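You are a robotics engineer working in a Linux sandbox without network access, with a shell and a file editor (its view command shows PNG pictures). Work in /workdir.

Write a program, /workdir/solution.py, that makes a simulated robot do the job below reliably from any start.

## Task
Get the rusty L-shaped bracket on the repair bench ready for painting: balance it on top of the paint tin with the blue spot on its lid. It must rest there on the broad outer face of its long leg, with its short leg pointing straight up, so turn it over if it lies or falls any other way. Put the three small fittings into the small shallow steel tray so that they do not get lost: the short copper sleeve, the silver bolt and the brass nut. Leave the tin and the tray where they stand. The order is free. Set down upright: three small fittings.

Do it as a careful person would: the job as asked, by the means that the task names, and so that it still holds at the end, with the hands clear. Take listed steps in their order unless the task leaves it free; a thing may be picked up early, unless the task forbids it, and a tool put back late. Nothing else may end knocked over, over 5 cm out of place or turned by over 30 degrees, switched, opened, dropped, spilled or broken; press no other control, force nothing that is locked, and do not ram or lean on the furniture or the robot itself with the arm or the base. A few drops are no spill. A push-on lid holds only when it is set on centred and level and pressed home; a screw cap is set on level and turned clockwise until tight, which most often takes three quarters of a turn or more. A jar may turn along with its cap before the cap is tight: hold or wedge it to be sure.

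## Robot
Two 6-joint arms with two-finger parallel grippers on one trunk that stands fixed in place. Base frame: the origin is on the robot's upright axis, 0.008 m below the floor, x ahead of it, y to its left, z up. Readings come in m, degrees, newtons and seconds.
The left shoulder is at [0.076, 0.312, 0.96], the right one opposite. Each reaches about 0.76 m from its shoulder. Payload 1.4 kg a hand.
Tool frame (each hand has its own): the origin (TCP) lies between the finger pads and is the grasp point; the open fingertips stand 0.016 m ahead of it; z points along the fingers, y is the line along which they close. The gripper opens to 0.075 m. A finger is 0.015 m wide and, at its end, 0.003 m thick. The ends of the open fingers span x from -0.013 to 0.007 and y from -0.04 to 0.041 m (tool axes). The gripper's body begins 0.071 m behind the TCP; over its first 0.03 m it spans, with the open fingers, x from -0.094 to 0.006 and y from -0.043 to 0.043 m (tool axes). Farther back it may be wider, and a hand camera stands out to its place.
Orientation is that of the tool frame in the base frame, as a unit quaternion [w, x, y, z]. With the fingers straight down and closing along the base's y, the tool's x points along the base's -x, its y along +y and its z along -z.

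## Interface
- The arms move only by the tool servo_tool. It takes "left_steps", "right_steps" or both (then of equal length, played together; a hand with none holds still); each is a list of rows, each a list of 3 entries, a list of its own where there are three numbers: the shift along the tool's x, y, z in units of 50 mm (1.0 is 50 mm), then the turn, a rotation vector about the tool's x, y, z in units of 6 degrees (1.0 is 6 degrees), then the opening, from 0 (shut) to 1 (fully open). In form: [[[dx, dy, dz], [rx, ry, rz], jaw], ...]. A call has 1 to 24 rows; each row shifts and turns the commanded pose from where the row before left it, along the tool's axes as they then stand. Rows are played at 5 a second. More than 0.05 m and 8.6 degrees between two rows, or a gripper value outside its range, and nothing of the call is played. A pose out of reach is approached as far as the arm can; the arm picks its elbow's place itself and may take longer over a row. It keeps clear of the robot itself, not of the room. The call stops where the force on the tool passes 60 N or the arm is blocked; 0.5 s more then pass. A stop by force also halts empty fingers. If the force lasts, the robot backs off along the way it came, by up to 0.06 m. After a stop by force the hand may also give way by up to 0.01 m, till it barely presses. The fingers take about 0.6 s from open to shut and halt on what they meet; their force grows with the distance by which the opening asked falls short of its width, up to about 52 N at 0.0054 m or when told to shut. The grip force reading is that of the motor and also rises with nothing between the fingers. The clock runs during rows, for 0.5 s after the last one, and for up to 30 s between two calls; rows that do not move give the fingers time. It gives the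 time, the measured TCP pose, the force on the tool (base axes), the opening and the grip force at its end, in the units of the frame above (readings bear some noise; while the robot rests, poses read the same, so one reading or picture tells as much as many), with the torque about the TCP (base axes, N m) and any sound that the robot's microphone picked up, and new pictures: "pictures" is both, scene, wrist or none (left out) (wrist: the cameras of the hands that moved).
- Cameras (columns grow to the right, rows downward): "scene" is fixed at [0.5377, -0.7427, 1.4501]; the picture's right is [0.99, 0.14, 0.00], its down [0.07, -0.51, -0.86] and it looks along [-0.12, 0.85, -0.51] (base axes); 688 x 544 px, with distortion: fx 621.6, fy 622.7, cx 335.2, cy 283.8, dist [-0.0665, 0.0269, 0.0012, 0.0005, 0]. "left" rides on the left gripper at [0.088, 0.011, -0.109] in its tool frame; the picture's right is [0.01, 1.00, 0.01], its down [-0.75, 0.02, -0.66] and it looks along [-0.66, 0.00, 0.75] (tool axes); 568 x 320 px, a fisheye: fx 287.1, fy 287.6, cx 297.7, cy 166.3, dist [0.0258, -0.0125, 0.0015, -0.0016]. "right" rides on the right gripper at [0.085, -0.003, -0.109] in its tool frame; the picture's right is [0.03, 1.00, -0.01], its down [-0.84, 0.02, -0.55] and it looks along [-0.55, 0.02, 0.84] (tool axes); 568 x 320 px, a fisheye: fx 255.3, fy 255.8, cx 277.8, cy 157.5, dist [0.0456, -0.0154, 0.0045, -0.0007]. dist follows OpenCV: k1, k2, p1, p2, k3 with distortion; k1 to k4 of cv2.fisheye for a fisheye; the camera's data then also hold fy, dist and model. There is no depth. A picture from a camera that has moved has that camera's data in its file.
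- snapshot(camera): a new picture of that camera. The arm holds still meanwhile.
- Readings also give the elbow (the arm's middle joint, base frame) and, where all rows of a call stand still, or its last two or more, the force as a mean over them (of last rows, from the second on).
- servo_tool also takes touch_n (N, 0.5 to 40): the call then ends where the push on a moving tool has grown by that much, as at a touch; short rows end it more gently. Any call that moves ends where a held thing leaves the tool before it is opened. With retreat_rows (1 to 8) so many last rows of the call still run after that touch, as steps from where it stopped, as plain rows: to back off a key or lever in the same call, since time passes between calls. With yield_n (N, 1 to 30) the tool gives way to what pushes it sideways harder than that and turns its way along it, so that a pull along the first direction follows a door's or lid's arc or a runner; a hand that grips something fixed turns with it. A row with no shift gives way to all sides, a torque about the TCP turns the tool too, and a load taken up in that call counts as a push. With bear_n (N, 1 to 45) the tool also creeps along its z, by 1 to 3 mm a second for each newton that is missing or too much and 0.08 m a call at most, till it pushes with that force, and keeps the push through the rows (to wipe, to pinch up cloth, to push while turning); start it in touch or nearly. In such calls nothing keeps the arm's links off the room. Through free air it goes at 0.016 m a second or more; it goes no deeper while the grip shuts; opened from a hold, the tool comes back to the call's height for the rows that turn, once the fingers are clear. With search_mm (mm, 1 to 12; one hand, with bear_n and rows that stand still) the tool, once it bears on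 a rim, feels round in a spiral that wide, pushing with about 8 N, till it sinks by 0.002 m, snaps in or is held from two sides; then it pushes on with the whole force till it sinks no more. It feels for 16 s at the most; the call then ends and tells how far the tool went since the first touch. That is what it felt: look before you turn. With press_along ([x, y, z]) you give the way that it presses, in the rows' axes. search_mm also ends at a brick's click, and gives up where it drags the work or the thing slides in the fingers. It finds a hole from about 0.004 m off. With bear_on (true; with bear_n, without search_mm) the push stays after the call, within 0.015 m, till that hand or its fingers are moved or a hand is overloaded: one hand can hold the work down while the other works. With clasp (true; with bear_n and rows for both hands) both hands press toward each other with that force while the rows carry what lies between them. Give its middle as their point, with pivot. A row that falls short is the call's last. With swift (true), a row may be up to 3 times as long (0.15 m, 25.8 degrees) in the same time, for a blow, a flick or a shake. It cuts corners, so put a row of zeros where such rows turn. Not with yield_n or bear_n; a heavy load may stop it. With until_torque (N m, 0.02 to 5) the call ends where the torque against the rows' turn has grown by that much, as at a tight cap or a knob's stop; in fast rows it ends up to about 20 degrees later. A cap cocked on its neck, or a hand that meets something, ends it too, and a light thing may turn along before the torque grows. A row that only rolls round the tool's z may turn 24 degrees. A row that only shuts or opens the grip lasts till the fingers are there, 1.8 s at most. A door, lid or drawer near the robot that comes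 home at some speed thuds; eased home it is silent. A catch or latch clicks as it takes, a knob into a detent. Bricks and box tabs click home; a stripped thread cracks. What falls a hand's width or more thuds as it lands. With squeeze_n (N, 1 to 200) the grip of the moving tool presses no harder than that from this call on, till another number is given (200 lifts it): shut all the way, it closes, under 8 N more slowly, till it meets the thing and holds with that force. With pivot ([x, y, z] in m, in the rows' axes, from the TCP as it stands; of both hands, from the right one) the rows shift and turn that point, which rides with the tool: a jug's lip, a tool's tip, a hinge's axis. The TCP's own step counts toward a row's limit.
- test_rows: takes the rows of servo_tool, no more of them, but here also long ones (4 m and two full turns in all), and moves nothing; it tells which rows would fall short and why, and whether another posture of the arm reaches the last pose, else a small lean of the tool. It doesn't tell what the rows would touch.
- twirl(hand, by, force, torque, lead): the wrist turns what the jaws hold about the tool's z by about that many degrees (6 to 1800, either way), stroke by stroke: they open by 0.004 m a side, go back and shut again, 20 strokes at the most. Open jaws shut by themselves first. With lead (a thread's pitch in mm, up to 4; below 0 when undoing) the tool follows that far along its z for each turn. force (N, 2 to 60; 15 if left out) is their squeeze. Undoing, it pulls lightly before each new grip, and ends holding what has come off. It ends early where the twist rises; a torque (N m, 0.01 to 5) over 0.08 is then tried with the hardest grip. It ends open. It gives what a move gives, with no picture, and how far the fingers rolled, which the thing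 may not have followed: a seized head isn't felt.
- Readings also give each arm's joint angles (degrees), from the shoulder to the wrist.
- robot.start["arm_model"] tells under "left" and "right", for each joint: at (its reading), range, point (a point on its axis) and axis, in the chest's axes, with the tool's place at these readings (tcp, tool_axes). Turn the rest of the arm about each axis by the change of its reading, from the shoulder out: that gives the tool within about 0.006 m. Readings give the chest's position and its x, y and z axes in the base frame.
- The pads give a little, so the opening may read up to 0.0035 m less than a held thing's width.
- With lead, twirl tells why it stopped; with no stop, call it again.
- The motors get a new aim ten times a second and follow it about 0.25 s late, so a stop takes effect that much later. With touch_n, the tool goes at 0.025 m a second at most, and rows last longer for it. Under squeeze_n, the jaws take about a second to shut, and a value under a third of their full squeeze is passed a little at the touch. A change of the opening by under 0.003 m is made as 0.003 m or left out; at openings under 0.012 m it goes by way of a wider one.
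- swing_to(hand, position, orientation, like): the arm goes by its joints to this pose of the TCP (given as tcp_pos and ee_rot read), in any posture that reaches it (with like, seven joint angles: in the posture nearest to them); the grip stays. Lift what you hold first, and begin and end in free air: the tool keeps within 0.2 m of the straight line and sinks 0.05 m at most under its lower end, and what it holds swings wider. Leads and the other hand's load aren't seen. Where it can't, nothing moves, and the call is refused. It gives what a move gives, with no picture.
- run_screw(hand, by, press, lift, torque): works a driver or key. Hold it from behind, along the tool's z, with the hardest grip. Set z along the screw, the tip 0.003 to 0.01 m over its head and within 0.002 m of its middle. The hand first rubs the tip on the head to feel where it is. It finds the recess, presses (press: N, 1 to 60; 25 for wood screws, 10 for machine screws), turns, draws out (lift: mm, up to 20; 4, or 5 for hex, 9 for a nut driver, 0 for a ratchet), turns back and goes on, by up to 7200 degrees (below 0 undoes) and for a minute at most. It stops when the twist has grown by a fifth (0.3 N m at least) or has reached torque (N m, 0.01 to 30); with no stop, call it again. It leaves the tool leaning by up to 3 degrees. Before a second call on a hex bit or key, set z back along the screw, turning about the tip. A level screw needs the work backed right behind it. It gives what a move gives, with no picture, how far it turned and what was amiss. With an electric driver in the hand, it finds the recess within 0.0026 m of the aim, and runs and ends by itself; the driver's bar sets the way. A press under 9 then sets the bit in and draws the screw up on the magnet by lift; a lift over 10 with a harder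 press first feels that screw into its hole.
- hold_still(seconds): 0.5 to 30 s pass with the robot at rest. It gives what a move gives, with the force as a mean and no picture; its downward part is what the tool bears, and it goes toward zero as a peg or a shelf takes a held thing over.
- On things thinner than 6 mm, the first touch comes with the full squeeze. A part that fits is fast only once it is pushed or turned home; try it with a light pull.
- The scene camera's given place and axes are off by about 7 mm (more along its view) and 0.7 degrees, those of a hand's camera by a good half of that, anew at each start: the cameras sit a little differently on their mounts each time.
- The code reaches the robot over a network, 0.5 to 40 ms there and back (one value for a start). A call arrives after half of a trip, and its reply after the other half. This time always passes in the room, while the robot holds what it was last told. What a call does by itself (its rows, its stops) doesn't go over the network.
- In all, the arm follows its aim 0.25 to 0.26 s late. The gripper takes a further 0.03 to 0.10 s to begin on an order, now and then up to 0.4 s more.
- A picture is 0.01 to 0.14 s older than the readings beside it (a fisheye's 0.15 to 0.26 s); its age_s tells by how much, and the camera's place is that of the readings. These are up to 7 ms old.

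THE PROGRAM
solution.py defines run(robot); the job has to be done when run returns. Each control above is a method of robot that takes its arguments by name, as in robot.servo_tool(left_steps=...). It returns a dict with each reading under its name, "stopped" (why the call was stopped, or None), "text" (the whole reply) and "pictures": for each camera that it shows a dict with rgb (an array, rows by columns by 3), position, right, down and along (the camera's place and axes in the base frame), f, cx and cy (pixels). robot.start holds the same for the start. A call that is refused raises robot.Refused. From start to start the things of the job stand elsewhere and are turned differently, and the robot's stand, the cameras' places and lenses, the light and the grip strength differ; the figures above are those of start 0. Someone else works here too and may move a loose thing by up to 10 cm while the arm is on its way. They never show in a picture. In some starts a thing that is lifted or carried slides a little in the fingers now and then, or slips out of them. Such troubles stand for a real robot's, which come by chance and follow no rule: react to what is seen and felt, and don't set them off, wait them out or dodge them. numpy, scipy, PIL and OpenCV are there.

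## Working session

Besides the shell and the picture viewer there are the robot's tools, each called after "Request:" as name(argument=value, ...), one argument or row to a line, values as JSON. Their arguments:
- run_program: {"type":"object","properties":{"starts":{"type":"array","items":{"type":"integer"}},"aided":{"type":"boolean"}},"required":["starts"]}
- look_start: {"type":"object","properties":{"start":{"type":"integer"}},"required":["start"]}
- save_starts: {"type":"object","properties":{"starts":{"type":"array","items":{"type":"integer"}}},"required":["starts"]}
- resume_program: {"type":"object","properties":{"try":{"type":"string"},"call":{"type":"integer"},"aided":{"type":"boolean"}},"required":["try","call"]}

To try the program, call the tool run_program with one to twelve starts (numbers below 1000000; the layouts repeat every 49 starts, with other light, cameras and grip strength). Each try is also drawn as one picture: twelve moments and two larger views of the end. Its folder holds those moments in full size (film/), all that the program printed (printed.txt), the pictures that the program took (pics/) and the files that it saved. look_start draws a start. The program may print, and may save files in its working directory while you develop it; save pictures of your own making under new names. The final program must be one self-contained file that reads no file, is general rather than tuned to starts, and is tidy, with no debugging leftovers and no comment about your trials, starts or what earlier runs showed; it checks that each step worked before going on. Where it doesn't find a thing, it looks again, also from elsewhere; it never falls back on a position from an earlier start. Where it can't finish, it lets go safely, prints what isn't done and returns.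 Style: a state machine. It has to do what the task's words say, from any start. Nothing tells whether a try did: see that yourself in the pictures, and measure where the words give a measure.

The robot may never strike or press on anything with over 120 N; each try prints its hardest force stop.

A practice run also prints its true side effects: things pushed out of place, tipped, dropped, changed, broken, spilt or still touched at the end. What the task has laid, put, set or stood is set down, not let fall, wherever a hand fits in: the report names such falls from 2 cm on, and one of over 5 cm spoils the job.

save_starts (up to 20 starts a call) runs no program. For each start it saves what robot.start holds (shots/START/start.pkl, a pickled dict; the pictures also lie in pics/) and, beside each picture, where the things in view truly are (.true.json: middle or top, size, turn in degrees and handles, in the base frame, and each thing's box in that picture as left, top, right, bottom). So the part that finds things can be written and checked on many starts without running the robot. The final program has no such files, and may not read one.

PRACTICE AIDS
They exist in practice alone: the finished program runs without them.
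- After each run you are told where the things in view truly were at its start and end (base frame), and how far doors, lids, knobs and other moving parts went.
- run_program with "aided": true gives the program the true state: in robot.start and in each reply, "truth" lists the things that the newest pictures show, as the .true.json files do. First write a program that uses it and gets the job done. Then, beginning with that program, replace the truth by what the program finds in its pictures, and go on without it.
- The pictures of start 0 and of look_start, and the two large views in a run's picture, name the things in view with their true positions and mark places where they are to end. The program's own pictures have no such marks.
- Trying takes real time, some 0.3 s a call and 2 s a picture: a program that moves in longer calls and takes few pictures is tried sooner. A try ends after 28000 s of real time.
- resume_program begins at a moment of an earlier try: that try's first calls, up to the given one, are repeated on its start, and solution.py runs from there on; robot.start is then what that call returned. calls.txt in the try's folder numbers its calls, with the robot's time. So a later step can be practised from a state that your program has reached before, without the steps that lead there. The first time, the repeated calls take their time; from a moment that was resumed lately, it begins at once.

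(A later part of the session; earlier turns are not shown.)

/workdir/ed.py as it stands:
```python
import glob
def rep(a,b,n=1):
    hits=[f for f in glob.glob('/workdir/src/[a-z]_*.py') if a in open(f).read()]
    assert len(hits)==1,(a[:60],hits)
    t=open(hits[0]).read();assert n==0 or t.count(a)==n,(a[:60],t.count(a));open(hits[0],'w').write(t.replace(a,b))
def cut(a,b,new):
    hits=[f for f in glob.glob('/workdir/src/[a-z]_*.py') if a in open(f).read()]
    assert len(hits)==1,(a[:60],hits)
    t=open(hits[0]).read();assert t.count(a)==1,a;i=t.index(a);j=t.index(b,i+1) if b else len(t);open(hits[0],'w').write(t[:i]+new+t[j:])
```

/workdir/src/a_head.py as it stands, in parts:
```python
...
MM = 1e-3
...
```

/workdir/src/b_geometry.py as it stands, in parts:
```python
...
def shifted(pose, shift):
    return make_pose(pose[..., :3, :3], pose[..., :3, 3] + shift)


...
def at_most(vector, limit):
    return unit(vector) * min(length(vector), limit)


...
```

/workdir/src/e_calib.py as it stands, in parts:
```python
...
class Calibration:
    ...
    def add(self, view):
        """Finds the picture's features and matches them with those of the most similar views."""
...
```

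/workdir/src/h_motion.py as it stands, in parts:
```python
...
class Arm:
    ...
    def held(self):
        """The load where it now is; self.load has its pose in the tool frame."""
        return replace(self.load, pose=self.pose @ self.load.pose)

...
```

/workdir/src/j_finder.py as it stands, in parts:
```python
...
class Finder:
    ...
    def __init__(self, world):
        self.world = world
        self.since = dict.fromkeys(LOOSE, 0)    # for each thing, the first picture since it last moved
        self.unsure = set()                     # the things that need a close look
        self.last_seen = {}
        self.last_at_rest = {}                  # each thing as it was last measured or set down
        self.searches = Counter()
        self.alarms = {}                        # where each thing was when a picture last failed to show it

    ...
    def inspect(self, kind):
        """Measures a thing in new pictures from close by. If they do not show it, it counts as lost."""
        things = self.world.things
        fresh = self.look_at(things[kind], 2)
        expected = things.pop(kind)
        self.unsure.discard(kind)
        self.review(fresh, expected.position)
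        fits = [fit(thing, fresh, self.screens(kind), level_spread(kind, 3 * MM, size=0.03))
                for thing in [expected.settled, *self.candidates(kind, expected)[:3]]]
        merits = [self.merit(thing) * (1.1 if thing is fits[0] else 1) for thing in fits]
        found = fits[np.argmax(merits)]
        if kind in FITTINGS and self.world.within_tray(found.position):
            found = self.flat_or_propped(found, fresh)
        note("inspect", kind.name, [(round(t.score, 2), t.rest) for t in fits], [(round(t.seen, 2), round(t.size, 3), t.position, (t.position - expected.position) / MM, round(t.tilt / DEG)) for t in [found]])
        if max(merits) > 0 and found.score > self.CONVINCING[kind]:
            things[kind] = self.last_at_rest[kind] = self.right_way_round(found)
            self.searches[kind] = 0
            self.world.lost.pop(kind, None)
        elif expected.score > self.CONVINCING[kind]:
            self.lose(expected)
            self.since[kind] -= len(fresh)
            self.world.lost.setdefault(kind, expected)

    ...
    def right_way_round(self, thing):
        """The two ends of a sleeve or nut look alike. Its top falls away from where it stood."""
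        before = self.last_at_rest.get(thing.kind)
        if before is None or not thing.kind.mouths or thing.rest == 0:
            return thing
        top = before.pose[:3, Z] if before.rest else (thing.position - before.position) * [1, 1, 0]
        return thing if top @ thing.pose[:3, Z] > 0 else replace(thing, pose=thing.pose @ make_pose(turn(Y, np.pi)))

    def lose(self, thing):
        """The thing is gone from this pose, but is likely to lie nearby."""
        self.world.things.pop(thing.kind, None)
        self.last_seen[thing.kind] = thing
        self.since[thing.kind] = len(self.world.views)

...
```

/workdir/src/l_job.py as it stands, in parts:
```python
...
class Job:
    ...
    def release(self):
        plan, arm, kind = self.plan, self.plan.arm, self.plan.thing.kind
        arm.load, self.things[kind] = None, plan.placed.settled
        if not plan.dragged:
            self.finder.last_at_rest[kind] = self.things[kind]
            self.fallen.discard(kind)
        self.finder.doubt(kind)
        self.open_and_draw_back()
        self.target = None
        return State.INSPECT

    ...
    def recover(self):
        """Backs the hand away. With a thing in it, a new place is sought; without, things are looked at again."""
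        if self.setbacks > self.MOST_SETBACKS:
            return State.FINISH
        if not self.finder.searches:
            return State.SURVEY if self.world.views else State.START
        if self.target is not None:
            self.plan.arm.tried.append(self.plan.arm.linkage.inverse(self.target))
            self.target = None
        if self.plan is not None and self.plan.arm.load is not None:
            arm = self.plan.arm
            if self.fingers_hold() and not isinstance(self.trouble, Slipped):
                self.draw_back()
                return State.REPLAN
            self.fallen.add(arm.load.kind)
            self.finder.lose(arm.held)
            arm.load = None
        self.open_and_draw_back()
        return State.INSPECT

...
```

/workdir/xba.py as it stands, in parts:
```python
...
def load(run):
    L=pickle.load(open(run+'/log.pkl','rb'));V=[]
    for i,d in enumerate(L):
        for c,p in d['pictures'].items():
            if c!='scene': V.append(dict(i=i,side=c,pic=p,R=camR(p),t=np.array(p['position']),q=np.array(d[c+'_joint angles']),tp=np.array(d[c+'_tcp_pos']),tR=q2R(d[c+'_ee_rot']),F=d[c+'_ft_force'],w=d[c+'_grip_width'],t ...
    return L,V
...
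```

```bash
cd /workdir
cat > te.py <<'E'
from ed import *
rep('''            self.fallen.add(arm.load.kind)
            self.finder.lose(arm.held)
            arm.load = None
''','''            # The hand has gone on a little since it lost the thing.
            falling = replace(arm.held, pose=shifted(arm.held.pose, at_most(self.plan.thing.position - arm.held.position, 40 * MM)))
            self.fallen.add(falling.kind)
            self.finder.last_known[falling.kind] = falling
            self.finder.lose(falling)
            arm.load = None
''')
rep('''        self.last_at_rest = {}                  # each thing as it was last measured or set down''','''        self.last_known = {}                    # each thing as it was last measured, held or set down''')
rep('things[kind] = self.last_at_rest[kind]','things[kind] = self.last_known[kind]')
rep('self.last_at_rest.get','self.last_known.get')
rep('self.finder.last_at_rest[kind]','self.finder.last_known[kind]')
rep('Its top falls away from where it stood.','Its top falls away from where it last was.')
E
python te.py; grep -n last_at_rest src/*; cat src/c_linkage.py src/d_camera.py src/e_calib.py
```

```text
# -------------------------------------------------------------------------------------- kinematics

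class Linkage:
    """One arm's joints: azimuth, shoulder, elbow, wrist pitch, wrist yaw and roll."""

    SHOULDER_OUT, UPPER_ARM, WRIST = 0.02, 0.264, 0.0738
    FOREARM = np.array([-0.06, 0, 0.245])
    TOOL = np.array([0.044, 0, 0.1665])
    LOWEST = np.array([-140, -85, 19, -86, -85, -115]) * DEG
    HIGHEST = np.array([140, 115, 165, 86, 85, 115]) * DEG
    # Prior spread of the reading errors: six offsets, the sag of four joints, and the play of the roll.
    ERROR_SPREAD = np.array([1.2, 1.2, 1.2, 2.2, 2.2, 2.2, 0.12, 0.2, 0.7, 0.7, 1.5, 1.5]) * DEG

    def __init__(self, base):
        self.base = np.array(base)

    def chain(self, q):
        """A point on each joint's axis, the axes, and the tool's pose."""
        heading = turn(Z, q[..., 0])
        upper, fore, wrist = (heading @ turn(Y, q[..., 1:end].sum(-1)) for end in (2, 3, 4))
        hand = wrist @ turn(X, q[..., 4]) @ turn(Z, q[..., 5])
        shoulder = self.base + heading[..., X] * self.SHOULDER_OUT
        elbow = shoulder + upper[..., Z] * self.UPPER_ARM
        pitch = elbow + fore @ self.FOREARM
        yaw = pitch + wrist[..., Z] * self.WRIST
        points = np.stack([self.base + 0 * yaw, shoulder, elbow, pitch, yaw, yaw], -2)
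        axes = np.stack([heading[..., Z], *[heading[..., Y]] * 3, wrist[..., X], hand[..., Z]], -2)
        return points, axes, make_pose(hand, yaw + hand @ self.TOOL)

    def forward(self, q):
        return self.chain(np.asarray(q))[2]

    def inverse(self, tool):
        """Joint angles for tool poses. Beyond reach, the arm comes out straight, which is not allowed."""
        wrist = tool[..., :3, 3] - tool[..., :3, :3] @ self.TOOL - self.base
        azimuth = np.arctan2(wrist[..., Y], wrist[..., X])
        local = turn(Z, -azimuth) @ tool[..., :3, :3]
        pitch = np.arctan2(local[..., X, Z], local[..., Z, Z]) % (2 * np.pi)
        yaw = -np.arcsin(np.clip(local[..., Y, Z], -1, 1))
        roll = np.arctan2(local[..., Y, X], local[..., Y, Y])
        out = length(wrist[..., :2]) - self.SHOULDER_OUT - self.WRIST * np.sin(pitch)
        up = wrist[..., Z] - self.WRIST * np.cos(pitch)
        a, b = self.UPPER_ARM, length(self.FOREARM)
        bend = np.arccos(np.clip((out ** 2 + up ** 2 - a * a - b * b) / (2 * a * b), -1, 1))
        shoulder = np.arctan2(out, up) - np.arctan2(b * np.sin(bend), a + b * np.cos(bend))
        elbow = bend - np.arctan2(self.FOREARM[X], self.FOREARM[Z])
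        return np.stack([azimuth, shoulder, elbow, pitch - shoulder - elbow, yaw, roll], -1)

    def margin(self, q):
        """How far the joints are from their nearest limit; negative beyond it."""
        return np.minimum(q - self.LOWEST, self.HIGHEST - q).min(-1)

    def limited(self, q):
        """The nearest joint angles that may be commanded. Bending the elbow leaves the tool's pitch as it is."""
        bent = q + np.maximum(self.LOWEST[2] - DEG - q[..., 2:3], 0) * [0, -0.5, 1, -0.5, 0, 0]
        return np.clip(bent, self.LOWEST - DEG, self.HIGHEST + DEG)

    def error_terms(self, q):
        """The matrix that turns the error coefficients into the joints' reading errors."""
        points, axes, tool = self.chain(q)
        shoulder, elbow, pitch, yaw = (points[..., j, :] for j in (1, 2, 3, 4))
        masses = [(1.2, (shoulder + elbow) / 2), (0.85, (elbow + pitch) / 2),
                  (0.46, yaw - 0.05 * axes[..., 4, :]), (0.95, yaw + 0.044 * axes[..., 5, :])]
        terms = np.zeros(np.shape(q) + (len(self.ERROR_SPREAD),))
        terms[..., :6] = np.eye(6)
        for j in range(1, 5):
            for mass, centre in masses[j - 1:]:
                torque = np.cross(centre - points[..., j, :], [0, 0, -9.81 * mass])
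                terms[..., j, 5 + j] += (torque * axes[..., j, :]).sum(-1)
        terms[..., 5, 10:] = tool[..., Z, :2]
        return terms
# ----------------------------------------------------------------------------------------- cameras

class Lens:
    """A hand camera's fisheye."""

    def __init__(self, picture):
        self.focal = np.array([picture["f"], picture["fy"]])
        self.centre = np.array([picture["cx"], picture["cy"]])
        self.bend = np.r_[np.asarray(picture["dist"])[3::-1], 1]
        self.size = np.array(picture["rgb"].shape[1::-1])

    def project(self, points):
        angle = np.minimum(np.arctan2(length(points[..., :2]), points[..., 2]), 1.6)
        radius = angle * np.polyval(self.bend, np.minimum(angle, 1.3) ** 2)
        return unit(points[..., :2]) * radius[..., None] * self.focal + self.centre

    def rays(self, pixels):
        flat = (pixels - self.centre) / self.focal
        angle = radius = length(flat)
        for _ in range(8):
            angle = radius / np.polyval(self.bend, np.minimum(angle, 1.3) ** 2)
        return np.concatenate([unit(flat) * np.sin(angle)[..., None], np.cos(angle)[..., None]], -1)


def sample(image, pixels, outside=0):
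    """The image's values at sub-pixel places."""
    flat = pixels.reshape(-1, 2).astype(np.float32)
    padded = np.pad(flat, ((0, 512 - len(flat) % 512), (0, 0))).reshape(-1, 512, 2)
    values = cv2.remap(image, padded, None, cv2.INTER_LINEAR, borderValue=(outside,) * 4)
    return values.reshape(-1, *image.shape[2:])[:len(flat)].reshape(pixels.shape[:-1] + image.shape[2:])


class HandModel:
    """What is known of one arm and its camera, with the errors of their readings."""

    BASE_SPREAD = np.array([10, 10, 6]) * MM
    MOUNT_SPREAD = np.r_[[0.45 * DEG] * 3, [4.5 * MM] * 3]
    TIP_CORNERS = np.array([[6.3, 39.6, 16], [6.3, -39.6, 16]]) * MM

    def __init__(self, side, start):
        picture = start["pictures"][side]
        self.side = side
        self.nominal = Linkage([0.06, 0.3 if side == "left" else -0.3, start["chest position"][Z]])
        self.lens = Lens(picture)
        axes = Rotation.from_matrix(np.c_[picture["right"], picture["down"], picture["along"]])
        self.given_mount = invert(self.read_pose(start)) @ make_pose(axes.as_matrix(), picture["position"])
        self.spread = np.r_[Linkage.ERROR_SPREAD, self.BASE_SPREAD, self.MOUNT_SPREAD]
        self.errors = np.zeros(len(self.spread))
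        self.tip_rays = None
        self.lit = np.ones(picture["rgb"].shape[:2], bool)

    def read_pose(self, reply):
        w, x, y, z = reply[self.side + "_ee_rot"]
        return make_pose(Rotation.from_quat([x, y, z, w]).as_matrix(), reply[self.side + "_tcp_pos"])

    def read_joints(self, reply):
        return self.nominal.inverse(self.read_pose(reply))

    def joint_error(self, q):
        return self.nominal.error_terms(q) @ self.errors[:-9]

    @property
    def linkage(self):
        return Linkage(self.nominal.base + self.errors[-9:-6])

    @property
    def mount(self):
        rotation = rotation_matrix(self.errors[-6:-3]) @ self.given_mount[:3, :3]
        return make_pose(rotation, self.given_mount[:3, 3] + self.errors[-3:])

    def open_view(self, opening):
        """The part of the picture that is lit and not covered by the hand itself."""
        covered = (~self.lit).astype(np.uint8)
        for corners in gripper_parts(opening):
            edges = np.linspace(corners[:, None], corners[None], 5).reshape(-1, 3)
            outline = cv2.convexHull(self.lens.project(carry(invert(self.mount), edges)).astype(np.int32))
            cv2.fillConvexPoly(covered, outline, 1)
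        margin = 31 if self.tip_rays is None else 9
        return 1 - cv2.dilate(covered, cv2.getStructuringElement(cv2.MORPH_ELLIPSE, (margin, margin)))

    def find_fingertips(self, pictures):
        """Finds what stays put in all pictures: the open fingers' tips and the lens's dark corners."""
        lights = np.max(pictures, axis=3)
        corners = length(self.lens.rays(np.moveaxis(np.indices(self.lit.shape)[::-1], 0, -1))[..., :2]) > 0.8
        self.lit = ~(corners & (cv2.blur(lights.max(0), (5, 5)) < 30))
        offsets = grid(np.arange(-30, 45, 0.25), np.arange(-35, 35, 0.25))[:, ::-1].reshape(300, 280, 2)

        def tip_near(expected, still):
            patch = sample(cv2.GaussianBlur(still, (0, 0), 0.7), expected + offsets)
            labels, _ = ndimage.label(patch < np.percentile(patch, [3, 60]).mean())
            finger = offsets[labels == np.bincount(labels[labels > 0]).argmax()]
            end = finger[:, 1].min()
            return expected + [finger[finger[:, 1] < end + 2, 0].mean(), end]

        stills = np.percentile(lights, [60, 70, 80, 90, 100], axis=0).astype(np.float32)
        tips = [np.median([tip_near(expected, still) for still in stills], 0)
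                for expected in self.lens.project(carry(invert(self.given_mount), self.TIP_CORNERS))]
        self.tip_rays = self.lens.rays(np.array(tips))


def gripper_parts(opening):
    """Corners of the two fingers and of the gripper's body, in the tool frame."""
    # Each station of a finger: z, its two edges in x, and its thickness.
    stations = [(16, 7, -6, 3), (0, 8, -19, 7), (-20, 8, -36, 12), (-50, 8, -70, 20), (-71, 8, -95, 28)]
    finger = np.array([(x, y, z) for z, *edges, thick in stations for x in edges for y in (0, thick)]) * MM
    finger[:, Y] += opening / 2
    return [finger, finger * [1, -1, 1], grid([-97, 7], [-47, 47], [-95, -71]) * MM]


class View:
    """One picture of a hand camera."""

    def __init__(self, hand, reply):
        self.hand = hand
        self.rgb = np.ascontiguousarray(reply["pictures"][hand.side]["rgb"], np.uint8)
        self.read = hand.read_joints(reply)
        self.opening = reply[hand.side + "_grip_width"]
        self.terms = hand.nominal.error_terms(self.read)
        self.slack = np.zeros(6)
        self.clear = self.tints = None
        self.locate()

    def compare_with_wood(self, bench_points):
        """Gives each pixel's redness, yellowness and lightness, each reckoned from those of the bench."""
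        self.clear = self.hand.open_view(self.opening)
        pixels = self.project(bench_points)
        colours = sample(self.rgb, pixels[sample(self.clear, pixels) > 0]) + 1.0
        warmth = colours[:, :2] / colours[:, 1:]
        colours = colours[((warmth > 1.08) & (warmth < 2.2)).all(1)]
        wood = np.median(colours, axis=0) if len(colours) > 50 else np.array([150, 115, 80])
        ratio = (self.rgb / wood).astype(np.float32)
        light = ratio.mean(2, keepdims=True) + 0.1
        self.tints = np.concatenate([-np.diff(ratio, axis=2) / light, 0.4 * np.log(light)], 2)

    def locate(self):
        """Works out where the camera truly was, by what is known of the reading errors."""
        joints = self.read + self.terms @ self.hand.errors[:-9] + self.slack
        self.joint_points, self.joint_axes, self.tool = self.hand.linkage.chain(joints)
        self.pose = self.tool @ self.hand.mount
        self.eye = self.pose[:3, 3]

    def project(self, points):
        return self.hand.lens.project((points - self.eye) @ self.pose[:3, :3])

    def rays(self, pixels):
        return self.hand.lens.rays(pixels) @ self.pose[:3, :3].T

    def on_level(self, pixels, height):
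        """Where the pixels' rays meet a level plane."""
        rays = self.rays(pixels)
        return self.eye + rays * (height - self.eye[Z]) / np.minimum(rays[..., Z:], -1e-3)
# ------------------------------------------------------------------------------------- calibration

def block_rows(blocks, columns, count):
    """A sparse matrix with one dense block in each row of blocks."""
    n, height, width = blocks.shape
    return sparse.bsr_matrix((blocks, columns, np.arange(n + 1)), (n * height, count * width)).tocsr()


class Calibration:
    """Bundle adjustment over all pictures: the arms' reading errors and the height of the bench."""

    SLACK_SPREAD = np.array([0.15, 0.15, 0.15, 0.25, 0.25, 0.35]) * DEG
    PIXEL = 1 / 270
    PARTNERS = 20

    def __init__(self, hands):
        self.hands = hands
        self.views = []
        self.descriptors = []
        self.rays = np.zeros((0, 3))
        self.owner = np.zeros(0, int)
        self.pairs = np.zeros((0, 2), int)
        self.points = np.zeros((0, 3))
        self.height = None
        self.sift = cv2.SIFT_create(1200, contrastThreshold=0.012, enable_precise_upscale=True)

    def add(self, view):
        """Finds the picture's features and matches them with those of the most similar views."""
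        grey = cv2.cvtColor(view.rgb, cv2.COLOR_RGB2GRAY)
        keys, raw = self.sift.detectAndCompute(grey, view.hand.open_view(view.opening))
        raw = np.zeros((0, 128), np.float32) if raw is None else raw
        new = len(self.views)
        self.views.append(view)
        self.descriptors.append(np.sqrt(raw / np.maximum(raw.sum(1, keepdims=True), 1)))
        self.rays = np.r_[self.rays, view.hand.lens.rays(np.reshape([key.pt for key in keys], (-1, 2)))]
        self.owner = np.r_[self.owner, np.full(len(keys), new)]
        sight = np.array([carry(other.pose, [[0, 0, 0], [0, 0, 0.3]]) for other in self.views])
        for old in np.argsort(length(sight[:new] - sight[new]).sum(1))[:self.PARTNERS]:
            self.pairs = np.r_[self.pairs, self.match(new, old)]

    def match(self, a, b):
        likeness = self.descriptors[a] @ self.descriptors[b].T
        if min(likeness.shape) < 2:
            return np.zeros((0, 2), int)
        mine, theirs = np.arange(len(likeness)), likeness.argmax(1)
        best = likeness[mine, theirs]
        mutual = likeness.max(0)[theirs] <= best
        likeness[mine, theirs] = 0
        distinct = 1 - best < 0.64 * (1 - likeness.max(1))
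        return np.c_[mine, theirs][mutual & distinct] + np.searchsorted(self.owner, [a, b])

    def sights(self, features):
        """From where and in which direction each feature was seen."""
        poses = np.array([view.pose for view in self.views])[self.owner[features]]
        return poses[..., :3, 3], np.einsum("...ij,...j->...i", poses[..., :3, :3], self.rays[features])

    def tracks(self, tolerance):
        """The features that show one point in several pictures, and that point's number for each."""
        eyes, seen = self.sights(self.pairs)
        between = unit(eyes[:, 1] - eyes[:, 0])
        across = unit(np.cross(between, seen.sum(1)))
        parallax = (seen[:, 0] - seen[:, 1]) / self.PIXEL
        pairs = self.pairs[(np.abs((parallax * across).sum(1)) < tolerance) & ((parallax * between).sum(1) > -tolerance)]
        links = sparse.coo_matrix((np.ones(len(pairs)), tuple(pairs.T)), (len(self.rays),) * 2)
        label = connected_components(links, directed=False)[1]
        features = np.flatnonzero(np.bincount(label)[label] > 1)
        return features, np.unique(label[features], return_inverse=True)[1]

    def adjust(self, tolerance=4.0):
        """Refines all unknowns. The tolerance tells by how many pixels they may now be off."""
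        features, point = self.tracks(tolerance)
        if len(features) < 60:
            return
        owner = self.owner[features]
        gather = sparse.csr_matrix((np.ones(len(point)), (point, np.arange(len(point)))))
        points = None
        for scale in np.maximum(tolerance * 0.65 ** np.arange(2 + np.log(tolerance / 0.6) / 0.43), 0.6):
            eyes, seen = self.sights(features)
            if points is None:
                across = 1.0001 * np.eye(3) - seen[:, :, None] * seen[:, None]
                pull = gather @ np.einsum("nij,nj->ni", across, eyes + 0.6 * seen)
                points = np.linalg.solve((gather @ across.reshape(-1, 9)).reshape(-1, 3, 3), pull[..., None])[..., 0]
            points, miss, vagueness = self.step(points, point, owner, eyes, seen, gather, scale)
        good = gather @ (miss < 1.0)
        self.points = points[(good >= 3) & (vagueness < 3 * MM)]

    def step(self, points, point, owner, eyes, seen, gather, scale):
        """One robust Gauss-Newton step, with the points eliminated."""
        reach = points[point] - eyes
        towards = unit(reach)
        miss = length(towards - seen) / self.PIXEL
        weight = (1 + (miss / scale) ** 2) ** -0.5 / (0.6 * scale * self.PIXEL)
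        residual = weight[:, None] * (towards - seen)
        by_point = (np.eye(3) - towards[:, :, None] * towards[:, None]) * (weight / length(reach))[:, None, None]
        by_camera = np.concatenate([cross_matrix(seen) * weight[:, None, None], -by_point], 2)
        stiffness = (gather @ (by_point.transpose(0, 2, 1) @ by_point).reshape(-1, 9)).reshape(-1, 3, 3) + np.eye(3)
        vagueness = np.sqrt(np.trace(np.linalg.inv(stiffness), axis1=1, axis2=2))
        force = gather @ np.einsum("nij,ni->nj", by_point, residual)

        # Points on the bench lie in one level plane, whose height is the last unknown.
        above = points[:, Z] - (self.height or 0)
        flat = ((np.abs(above) < 3 * MM * scale) & (vagueness < 8 * MM * scale)) / ((1.2 * MM * scale) ** 2 + above ** 2)
        stiffness[:, Z, Z] += flat
        force[:, Z] += flat * above

        cameras = block_rows(by_camera, owner, len(self.views))
        coupling = sparse.vstack([cameras.T @ block_rows(by_point, point, len(points)),
                                  sparse.csr_matrix(np.outer(-flat, [0, 0, 1]).ravel())]).tocsr()
        softness = block_rows(np.linalg.inv(stiffness), np.arange(len(points)), len(points))
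        normal = (sparse.block_diag([cameras.T @ cameras, [[flat.sum()]]]) - coupling @ softness @ coupling.T).toarray()
        slope = np.r_[cameras.T @ residual.ravel(), -flat @ above] - coupling @ (softness @ force.ravel())
        moves = self.update_unknowns(normal, slope)
        shift = -(softness @ (force.ravel() + coupling.T @ moves)).reshape(-1, 3)
        return points + shift / np.maximum(length(shift) / 0.2, 1)[:, None], miss, vagueness

    def update_unknowns(self, normal, slope):
        """Solves for the hands' errors, each picture's slack and the height; returns the cameras' moves."""
        size = len(self.hands[0].errors)
        first_slack = size * len(self.hands)
        values = np.concatenate([hand.errors for hand in self.hands] + [view.slack for view in self.views] + [[0]])
        spread = np.concatenate([hand.spread for hand in self.hands] + [self.SLACK_SPREAD] * len(self.views) + [[1]])
        effect = np.zeros((len(slope), len(values)))
        effect[-1, -1] = 1
        for k, view in enumerate(self.views):
            joints = np.c_[view.joint_axes, np.cross(view.joint_axes, view.eye - view.joint_points)].T
            first = size * self.hands.index(view.hand)
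            rows = effect[6 * k:6 * k + 6]
            rows[:, first:first + size] = np.c_[joints @ view.terms, np.eye(6)[:, 3:], np.kron(np.eye(2), view.tool[:3, :3])]
            rows[:, first_slack + 6 * k:first_slack + 6 * k + 6] = joints
        normal = effect.T @ normal @ effect + np.diag(spread ** -2)
        slope = effect.T @ slope + values / spread ** 2
        for k, hand in enumerate(self.hands):
            if hand.tip_rays is None:
                continue
            mount = slice(size * (k + 1) - 6, size * (k + 1))
            for reach, seen in zip(hand.TIP_CORNERS - hand.mount[:3, 3], hand.tip_rays @ hand.mount[:3, :3].T):
                towards = unit(reach)
                rows = np.c_[cross_matrix(seen), (np.outer(towards, towards) - np.eye(3)) / length(reach)]
                normal[mount, mount] += rows.T @ rows / (0.5 * self.PIXEL) ** 2
                slope[mount] += rows.T @ (towards - seen) / (0.5 * self.PIXEL) ** 2
        change = -np.linalg.solve(normal, slope)
        for hand, part in zip(self.hands, change[:first_slack].reshape(-1, size)):
            hand.errors += part
        for view, part in zip(self.views, change[first_slack:-1].reshape(-1, 6)):
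            view.slack += part
            view.locate()
        if self.height is not None:
            self.height += change[-1]
        return effect @ change

    def find_height(self, roughly):
        """Takes as the bench the level near the given one on which most points lie."""
        near = self.points[length(self.points[:, :2]) < 1.0, Z]
        offsets = np.arange(-14, 15) * MM
        support = 1 + np.exp(-(((roughly + offsets)[:, None] - near) / (5 * MM)) ** 2).sum(1)
        self.height = roughly + offsets[np.argmax(support * np.exp(-(offsets / (14 * MM)) ** 2))]
```

```bash
cd /workdir && cat src/g_vision.py; cat build.py devtail.py; awk 'length>125' src/*.py | wc -l; awk 'length>120' src/*.py | wc -l; python -m pyflakes --version; python -m black --version
```

```text
# ------------------------------------------------------------------------------------------ vision

def ramp(value, low, high):
    return np.clip((value - low) / (high - low), 0, 1)


def paints(rgb):
    """How clearly each pixel shows one of the strong paints: orange or red, green, and blue."""
    red, green, blue = np.moveaxis(np.log(rgb.astype(np.float32) + 12), -1, 0)
    return np.stack([ramp(red - green, 0.45, 0.65), ramp(green - np.maximum(red, blue - 0.15), 0.12, 0.35),
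                     ramp(blue - red, 0.3, 0.6)], -1)


def locate_machines(views, height, play=0.0):
    """Finds the bench's frame by the machines' painted fronts and buttons. Its height may be off by the play."""
    def spot(centre, radius):
        return np.r_[ring(radius, 10), ring(radius / 2, 5)][:, ::-1] + centre

    orange, green, blue = range(3)
    shaker = np.r_[grid([6], np.linspace(-52, 194, 12), [6, 80]), grid([6], [-52, -25, 25, 170, 194], [25, 45, 65])]
    cleaner = np.r_[grid([17], np.linspace(-376, -174, 10), [8, 66]), grid([17], [-376, -358, -300], [25, 50])]
    marks = [(shaker, orange, 4), (cleaner, blue, 2), (spot([0, 0, 50], 13), green, 2), (spot([9, -330, 40], 13), green, 1),
             (spot([18, 370, 158], 6), orange, 0.5), (spot([-190, -832, 45], 6), orange, 0.5),
             (grid([-10, -40], np.linspace(-52, 194, 8), [0]), orange, -1)]
    maps = [paints(view.rgb) * view.hand.open_view(view.opening)[..., None] for view in views]

    def frames(places):
        return make_pose(turn(Z, places[..., 3]), places[..., :3])

    def best_of(places):
        """The place whose marks are seen best, its support, and in how many pictures each mark shows."""
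        seen = np.array([sum(sample(painted, view.project(carry(frames(places), points * MM)))[..., paint].mean(1)
                             for view, painted in zip(views, maps)) for points, paint, _ in marks])
        support = np.array([weight for _, _, weight in marks]) @ np.log(0.3 + seen)
        return places[support.argmax()], support.max(), seen[:, support.argmax()]

    found = []
    for view, painted in zip(views, maps):
        _, _, stats, middles = cv2.connectedComponentsWithStats((painted[..., green] > 0.5).astype(np.uint8))
        framed = sample(cv2.blur(painted[..., orange], (31, 31)), middles) > 0.25
        for middle in middles[1:][(framed & (stats[:, 4] > 15))[1:]]:
            place, *_ = best_of(np.concatenate([
                grid(*(view.on_level(middle[None], level + 50 * MM) - 50 * MM * UP).T, np.arange(-100, 100, 3) * DEG)
                for level in height + np.arange(-play, play + MM, 8 * MM)]))
            for step in (8, 6, 4, 3, 2, 1, 0.5):
                place, support, seen = best_of(place + grid(*[np.arange(-2, 3)] * 4) * [MM, MM, play / 160, 0.2 * DEG] * step)
            if seen[0] > 1 and seen[1] > 0.4 and seen[2] > 1:
                found.append(Thing(MACHINES, frames(place), score=support))
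    note("machines", len(found), [(round(t.score, 1), round(np.arctan2(t.pose[1, 0], t.pose[0, 0]) / DEG), round((t.position[Z] - height) / MM)) for t in found[:1]])
    return max(found, key=lambda thing: thing.score, default=None)


def likeness(finish, tints):
    """How well colours, reckoned from the bench's, suit a finish: 0 to 1."""
    red, yellow, light = np.moveaxis(tints, -1, 0)
    if finish == "steel":
        return ramp(-yellow, 0.03, 0.14) * ramp(red + yellow, -1.3, -0.9) * ramp(light, -0.45, -0.2)
    if finish == "brass":
        return ramp(np.maximum(yellow, red), 0.05, 0.2) * (0.5 + 0.5 * ramp(yellow - red, -0.15, 0.03))
    if finish == "copper":
        return ramp(red, 0.08, 0.28)
    if finish == "rust":
        return ramp(red, 0.06, 0.2) * (0.5 + 0.5 * ramp(red - yellow, -0.05, 0.08))
    if finish == "blue":
        return ramp(-red - yellow, 0.8, 1.2)
    if finish == "cards":
        return ramp(np.maximum(-1.7 * red, -yellow), 0.6, 0.9)
    return np.ones_like(red)


def outline(thing, part, view):
    """Points round a part's outline in the thing's frame, their outward directions, and the pixels each stands for."""
    eye = thing.inward(view.eye)
    ahead = unit(part.corners.mean(0) - eye)
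    sight = part.corners - eye
    flat = sight @ np.linalg.svd(ahead[None])[2][1:].T / np.maximum(sight @ ahead, 5 * MM)[:, None]
    start = cv2.convexHull(flat.astype(np.float32), returnPoints=False)[:, 0]
    end = np.roll(start, -1)
    arc = np.r_[0, np.cumsum(length(unit(sight[end]) - unit(sight[start])))] / Calibration.PIXEL
    count = int(np.clip(arc[-1] / 2.5, 16, 70))
    edge, along = np.divmod(np.interp((np.arange(count) + 0.5) / count * arc[-1], arc, np.arange(len(arc))), 1)
    start, end = start[edge.astype(int)], end[edge.astype(int)]
    points = part.corners[start] + along[:, None] * (part.corners[end] - part.corners[start])
    normals = unit(np.cross(sight[start], sight[end]))
    normals *= -np.sign(normals @ ahead)[:, None]
    own = np.full(count, part not in thing.kind.mouths or ahead @ unit(part.corners.mean(0)) < -0.25)
    for other in thing.kind.parts:
        if other is not part and part in thing.kind.parts:
            own &= ~other.hides(eye, eye + 3 * (points + normals * MM - eye))
    return points[own], normals[own], arc[-1] / count


def edge_match(finish, deep, inner, outer, far, before, after):
    """How well colours sampled across an outline, and two along it, show the edge of something with this finish."""
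    across, along, inside, outside = (np.einsum("...i,...i", change, change)
                                      for change in (inner - outer, before - after, deep - inner, outer - far))
    edge = (across - along) / (across + along + 0.2 * (inside + outside) + 0.06 ** 2)
    suits = ramp((outer - inner)[..., 2], 0, 0.05) if finish == "dark" else likeness(finish, (deep + inner) / 2)
    return edge * (0.45 + 0.55 * suits)


def outline_match(thing, poses, sizes, views, screens, blur=0.0):
    """How well the pictures show the outline at poses near the thing's (0 to 1), and the most of it in one view."""
    total, pixels, most = np.zeros(len(poses)), 0.0, 0.0
    for view in views:
        in_view = in_all = 0.0
        for part, finish in thing.kind.looks:
            points, normals, weight = outline(thing, part, view)
            placed = thing.outward(points)
            visible = sample(view.clear, view.project(placed)) > 0
            in_all += weight * len(points)
            for screen in screens if visible.any() else ():
                visible &= ~screen.hides(view.eye, placed)
            if not visible.any():
                continue
            step = np.maximum(1.5 * Calibration.PIXEL * length(placed - view.eye), blur)[:, None] * normals
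            aside = np.cross(step, unit(points - thing.inward(view.eye)))
            probes = np.concatenate([(points + offset)[visible] for offset in (-2.2 * step, -step, step, 2.2 * step, aside, -aside)])
            probes = (probes * sizes[:, None, None]) @ poses[:, :3, :3].transpose(0, 2, 1) + poses[:, None, :3, 3]
            match = edge_match(finish, *np.split(sample(view.tints, view.project(probes)), 6, axis=1))
            total += weight * match.sum(1)
            in_view += weight * visible.sum()
        pixels += in_view
        most = max(most, in_view / in_all)
    return total / (pixels + 10), most


def nearest_views(thing, views, count):
    views = [view for view in views if sample(view.clear, view.project(thing.outward(thing.kind.skin))).mean() > 0.15]
    return sorted(views, key=lambda view: length(view.eye - thing.position))[:count]


def fit(thing, views, screens, spread, axes=np.eye(3)):
    """Moves the thing to where its outline suits the pictures best.

    The spread tells how far it may be off: along three axes, about them, and in size."""
    random = np.random.default_rng(0)
    middle = thing.kind.corners.mean(0, keepdims=True)
    views = nearest_views(thing, views, 6)
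    for scale, keep in [(1, 1), (0.6, 2), (0.4, 4), (0.25, 6), (0.15, 8), (0.1, 8), (0.06, 8)]:
        def moved(changes):
            centre = thing.outward(middle)[0]
            motion = make_pose(rotation_matrix(changes[..., 3:6] @ axes.T), centre + changes[..., :3] @ axes.T)
            sizes = np.clip(thing.size + changes[..., 6], 1 - thing.kind.varies, 1 + thing.kind.varies)
            return motion @ shifted(thing.pose, -centre), sizes

        trials = np.r_[np.zeros((1, 7)), random.normal(size=(140, 7))] * spread * scale
        match, _ = outline_match(thing, *moved(trials), views, screens, blur=0.4 * scale * max(spread[:3]))
        pose, size = moved(trials[np.argsort(-match)[:keep]].mean(0))
        thing = replace(thing, pose=pose, size=float(size))
    return judged(thing, views, screens)


def judged(thing, views, screens):
    match, seen = outline_match(thing, thing.pose[None], np.array([thing.size]), views, screens)
    return replace(thing, score=match[0], seen=seen)


def level_spread(kind, shift, height=0.0, size=0.0):
    """The spread for the fit of a thing that rests on a level top."""
    return np.array([shift, shift, height, 0, 0, min(shift / kind.radius, 0.4), size])


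def evidence(finish, views, screens, points):
    """How well the pictures agree that each point has this finish. Pixels that show known things don't count."""
    total, weights = np.zeros(points.shape[:-1]), np.full(points.shape[:-1], 1.5)
    for view in views:
        free = view.clear.copy()
        for screen in screens:
            for part in screen.kind.parts:
                corners = screen.outward(part.corners)
                edges = np.linspace(corners[:, None], corners[None], 5 if len(corners) < 10 else 2).reshape(-1, 3)
                edges = edges[(edges - view.eye) @ view.pose[:3, Z] > 0]
                if len(edges) > 2 and length(part.high - part.low) < 1:
                    cv2.fillConvexPoly(free, cv2.convexHull(view.project(edges).astype(np.int32)), 0)
        free = cv2.erode(free, np.ones((5, 5), np.uint8)).astype(np.float32)
        votes = sample(np.dstack([likeness(finish, view.tints) * free, free]), view.project(points))
        nearness = 1 / length(points - view.eye)
        total += votes[..., 0] * nearness
        weights += votes[..., 1] * nearness
    return total / weights


def locate_cards(views, screens, points):
    """Finds the card stand, which is only in the way, by its blue, green and purple cards."""
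    votes = evidence("cards", views, screens, points + 65 * MM * UP) ** 2
    around = votes * (length(points[:, None] - points) < 0.07)
    best = around[around.sum(1).argmax()]
    return Thing(CARDS, make_pose(position=np.average(points, 0, best))) if best.sum() > 0.05 else None


def telltale_points(kind):
    """Points in the thing at which its colour is expected."""
    if kind.hollow:
        return np.concatenate([np.linspace([*wall.low[:2], wall.high[Z]], wall.high, 12) for wall in kind.hollow])
    parts = [part for part, finish in kind.looks if finish == kind.finish]
    volumes = np.array([np.prod(part.high - part.low) for part in parts])
    points = np.concatenate([part.low + qmc.Halton(3, scramble=False).random(int(count)) * (part.high - part.low)
                             for part, count in zip(parts, 80 * volumes / volumes.sum())])
    return points[np.any([part.distance(points) <= 0 for part in parts], 0)]


def colour_merits(kind, rest, views, screens, frame, xs, ys, yaws):
    """How well the colours suit the thing at each turn and each place of a grid in the frame."""
    cell = xs[1] - xs[0]
    border = int(kind.radius / cell) + 1
    wide = [values[0] + cell * np.arange(-border, len(values) + border) for values in (xs, ys)]
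    points = carry(kind.rests[rest], telltale_points(kind))
    levels = np.linspace(points[:, Z].min(), points[:, Z].max(), 2 * int(np.ptp(points[:, Z]) / (18 * MM)) + 3)[1::2]
    volume = evidence(kind.finish, views, [] if kind is TIN else screens, carry(frame, grid(*wide, levels)))
    volume = volume.reshape(len(wide[X]), len(wide[Y]), -1).transpose(2, 0, 1).astype(np.float32, order="C")
    around = int(max(30 * MM, kind.radius) / cell)
    volume -= 0.7 * ndimage.uniform_filter(volume, (1, around, around))
    windows = np.lib.stride_tricks.sliding_window_view(volume, (len(xs), len(ys)), (1, 2))
    level = np.abs(points[:, Z, None] - levels).argmin(1)
    offsets = (carry(make_pose(turn(Z, yaws)), points) / cell).round().astype(int) + border
    return np.array([sum(windows[k, i, j] for k, (i, j, _) in zip(level, cells)) for cells in offsets]) / len(points)


def edge_merits(kind, rest, views, screens, frame, xs, ys, yaws):
    """The same by the outline. That is slower, but works on a top that mirrors all colours."""
    shifts = grid(xs, ys, [0]) @ frame[:3, :3].T
    things = [Thing(kind, frame @ make_pose(turn(Z, yaw)) @ kind.rests[rest]) for yaw in yaws]
    middles = [replace(thing, pose=shifted(thing.pose, shifts.mean(0))) for thing in things]
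    views = nearest_views(middles[0], views, 3)
    merits = [outline_match(middle, shifted(thing.pose, shifts), np.ones(len(shifts)), views, [], xs[1] - xs[0])[0]
              * fits_among(replace(thing, size=0.85), shifted(thing.pose, shifts), screens)
              for thing, middle in zip(things, middles)]
    return np.reshape(merits, (len(yaws), len(xs), len(ys)))


def fits_among(thing, poses, others):
    """Whether there is room for the thing at each pose."""
    skin = carry(poses, thing.kind.skin * thing.size)
    return np.all([other.gap(skin, 0.0, MM) > (-12 if other.kind is MACHINES else -2) * MM for other in others], 0)


def search(kind, views, screens, merits, frame, low, high):
    """The likely poses of a thing that rests on the frame's level, between two corners in that frame."""
    cell = max(2.5 * MM, kind.radius / 25)
    span = int(kind.radius / 2 / cell)
    xs, ys = (np.arange(low[k], high[k] + 1.5 * cell, cell) for k in (X, Y))
    for rest in range(len(kind.rests)):
        repeat = kind.repeat if rest == 0 else 2 * np.pi
        yaws = np.arange(0, max(repeat, DEG), 2 * cell / kind.radius)
        merit = merits(kind, rest, views, screens, frame, xs, ys, yaws)
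        for rank in range(4 if rest == 0 else 2):
            k, i, j = np.unravel_index(merit.argmax(), merit.shape)
            if merit[k, i, j] < 0.06:
                break
            alike = (np.cos(yaws - yaws[k]) > 0.7) | (repeat <= np.pi)
            merit[alike, max(i - span, 0):i + span + 1, max(j - span, 0):j + span + 1] = -1
            for yaw in yaws[k] + np.array([0, np.pi] if rank == 0 and kind.repeat > np.pi else [0]):
                guess = Thing(kind, frame @ make_pose(turn(Z, yaw), [xs[i], ys[j], 0]) @ kind.rests[rest])
                yield fit(guess, views, screens, level_spread(kind, 1.5 * cell, size=0.04))
import glob,sys,re
parts=[open(f).read() for f in sorted(glob.glob('src/[a-z]_*.py'))]
mode=sys.argv[1] if len(sys.argv)>1 else 'dev'
if mode.endswith('.py'): parts.append(open(mode).read())
t='\n\n'.join(parts)
if mode=='final': t=re.sub(r'(?m)^ *note\(.*\n','',t)
else: t+=open('devtail.py').read()
open('solution.py','w').write(t);print(t.count('\n'),'lines')


# ---- development recorder
import pickle as _pk, time as _tm, traceback as _tb
class _Rec:
    def __init__(s, r):
        s._r = r; s.start = r.start; s.Refused = r.Refused
        if not {"left", "right"} <= set(r.start["pictures"]):
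            a, b = r.snapshot(camera="left"), r.snapshot(camera="right"); s.start = {**r.start, "pictures": {**a["pictures"], **b["pictures"]}}
        s.log = [("start", {}, dict(s.start))]
    def __getattr__(s, n):
        def f(**k):
            o = getattr(s._r, n)(**k); s.log.append((n, k, dict(o))); return o
        return f
_run = run
_NOTES = []
def note(*a): _NOTES.append(f"[{len(_REC.log) - 1}] " + " ".join(str(x) for x in a))
_SNAP = []; _ph = World.photograph
def _p2(s, arm):
    v = _ph(s, arm)
    if v.tints is not None:
        w = copy.copy(v); w.hand = copy.copy(v.hand); w.hand.errors = v.hand.errors.copy(); w.tints = v.tints.astype(np.float16)
        d = dict(w.__dict__); h = dict(w.hand.__dict__); h["nominal"] = h["nominal"].base; h["lens"] = h["lens"].__dict__; d["hand"] = h
        _SNAP.append(dict(call=len(_REC.log) - 1, view=d, load=arm.load and (arm.load.kind.name, arm.load.pose, arm.load.size), things={k.name: (t.pose, t.size) for k, t in s.things.items()}, h=s.height, truth={t["name"]: t for t in arm.reply.get("truth", []) if "centre" in t}))
    return v
World.photograph = _p2
def run(robot):
    global _REC
    np.set_printoptions(suppress=True, precision=3, linewidth=200, legacy="1.25")
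    _REC = _Rec(robot); t = _tm.process_time()
    try: _run(_REC)
    except Exception: print(_tb.format_exc()[-700:])
    finally:
        note("cpu", round(_tm.process_time() - t), "rss", __import__("resource").getrusage(0).ru_maxrss // 1000)
        _pk.dump(_SNAP, open("snap.pkl", "wb")); _pk.dump(_REC.log, open("log.pkl", "wb")); open("notes.txt", "w").write("\n".join(_NOTES) + "\n")
20
45
python3.13: No module named pyflakes
python3.13: No module named black
```

```bash
cd /workdir && python build.py dev && cp -r src bak/src_027 && df -h . | tail -1 && du -sh runs
```

```text
2315 lines
/dev/vda        252G   14G   68G  18% /
11G	runs
```

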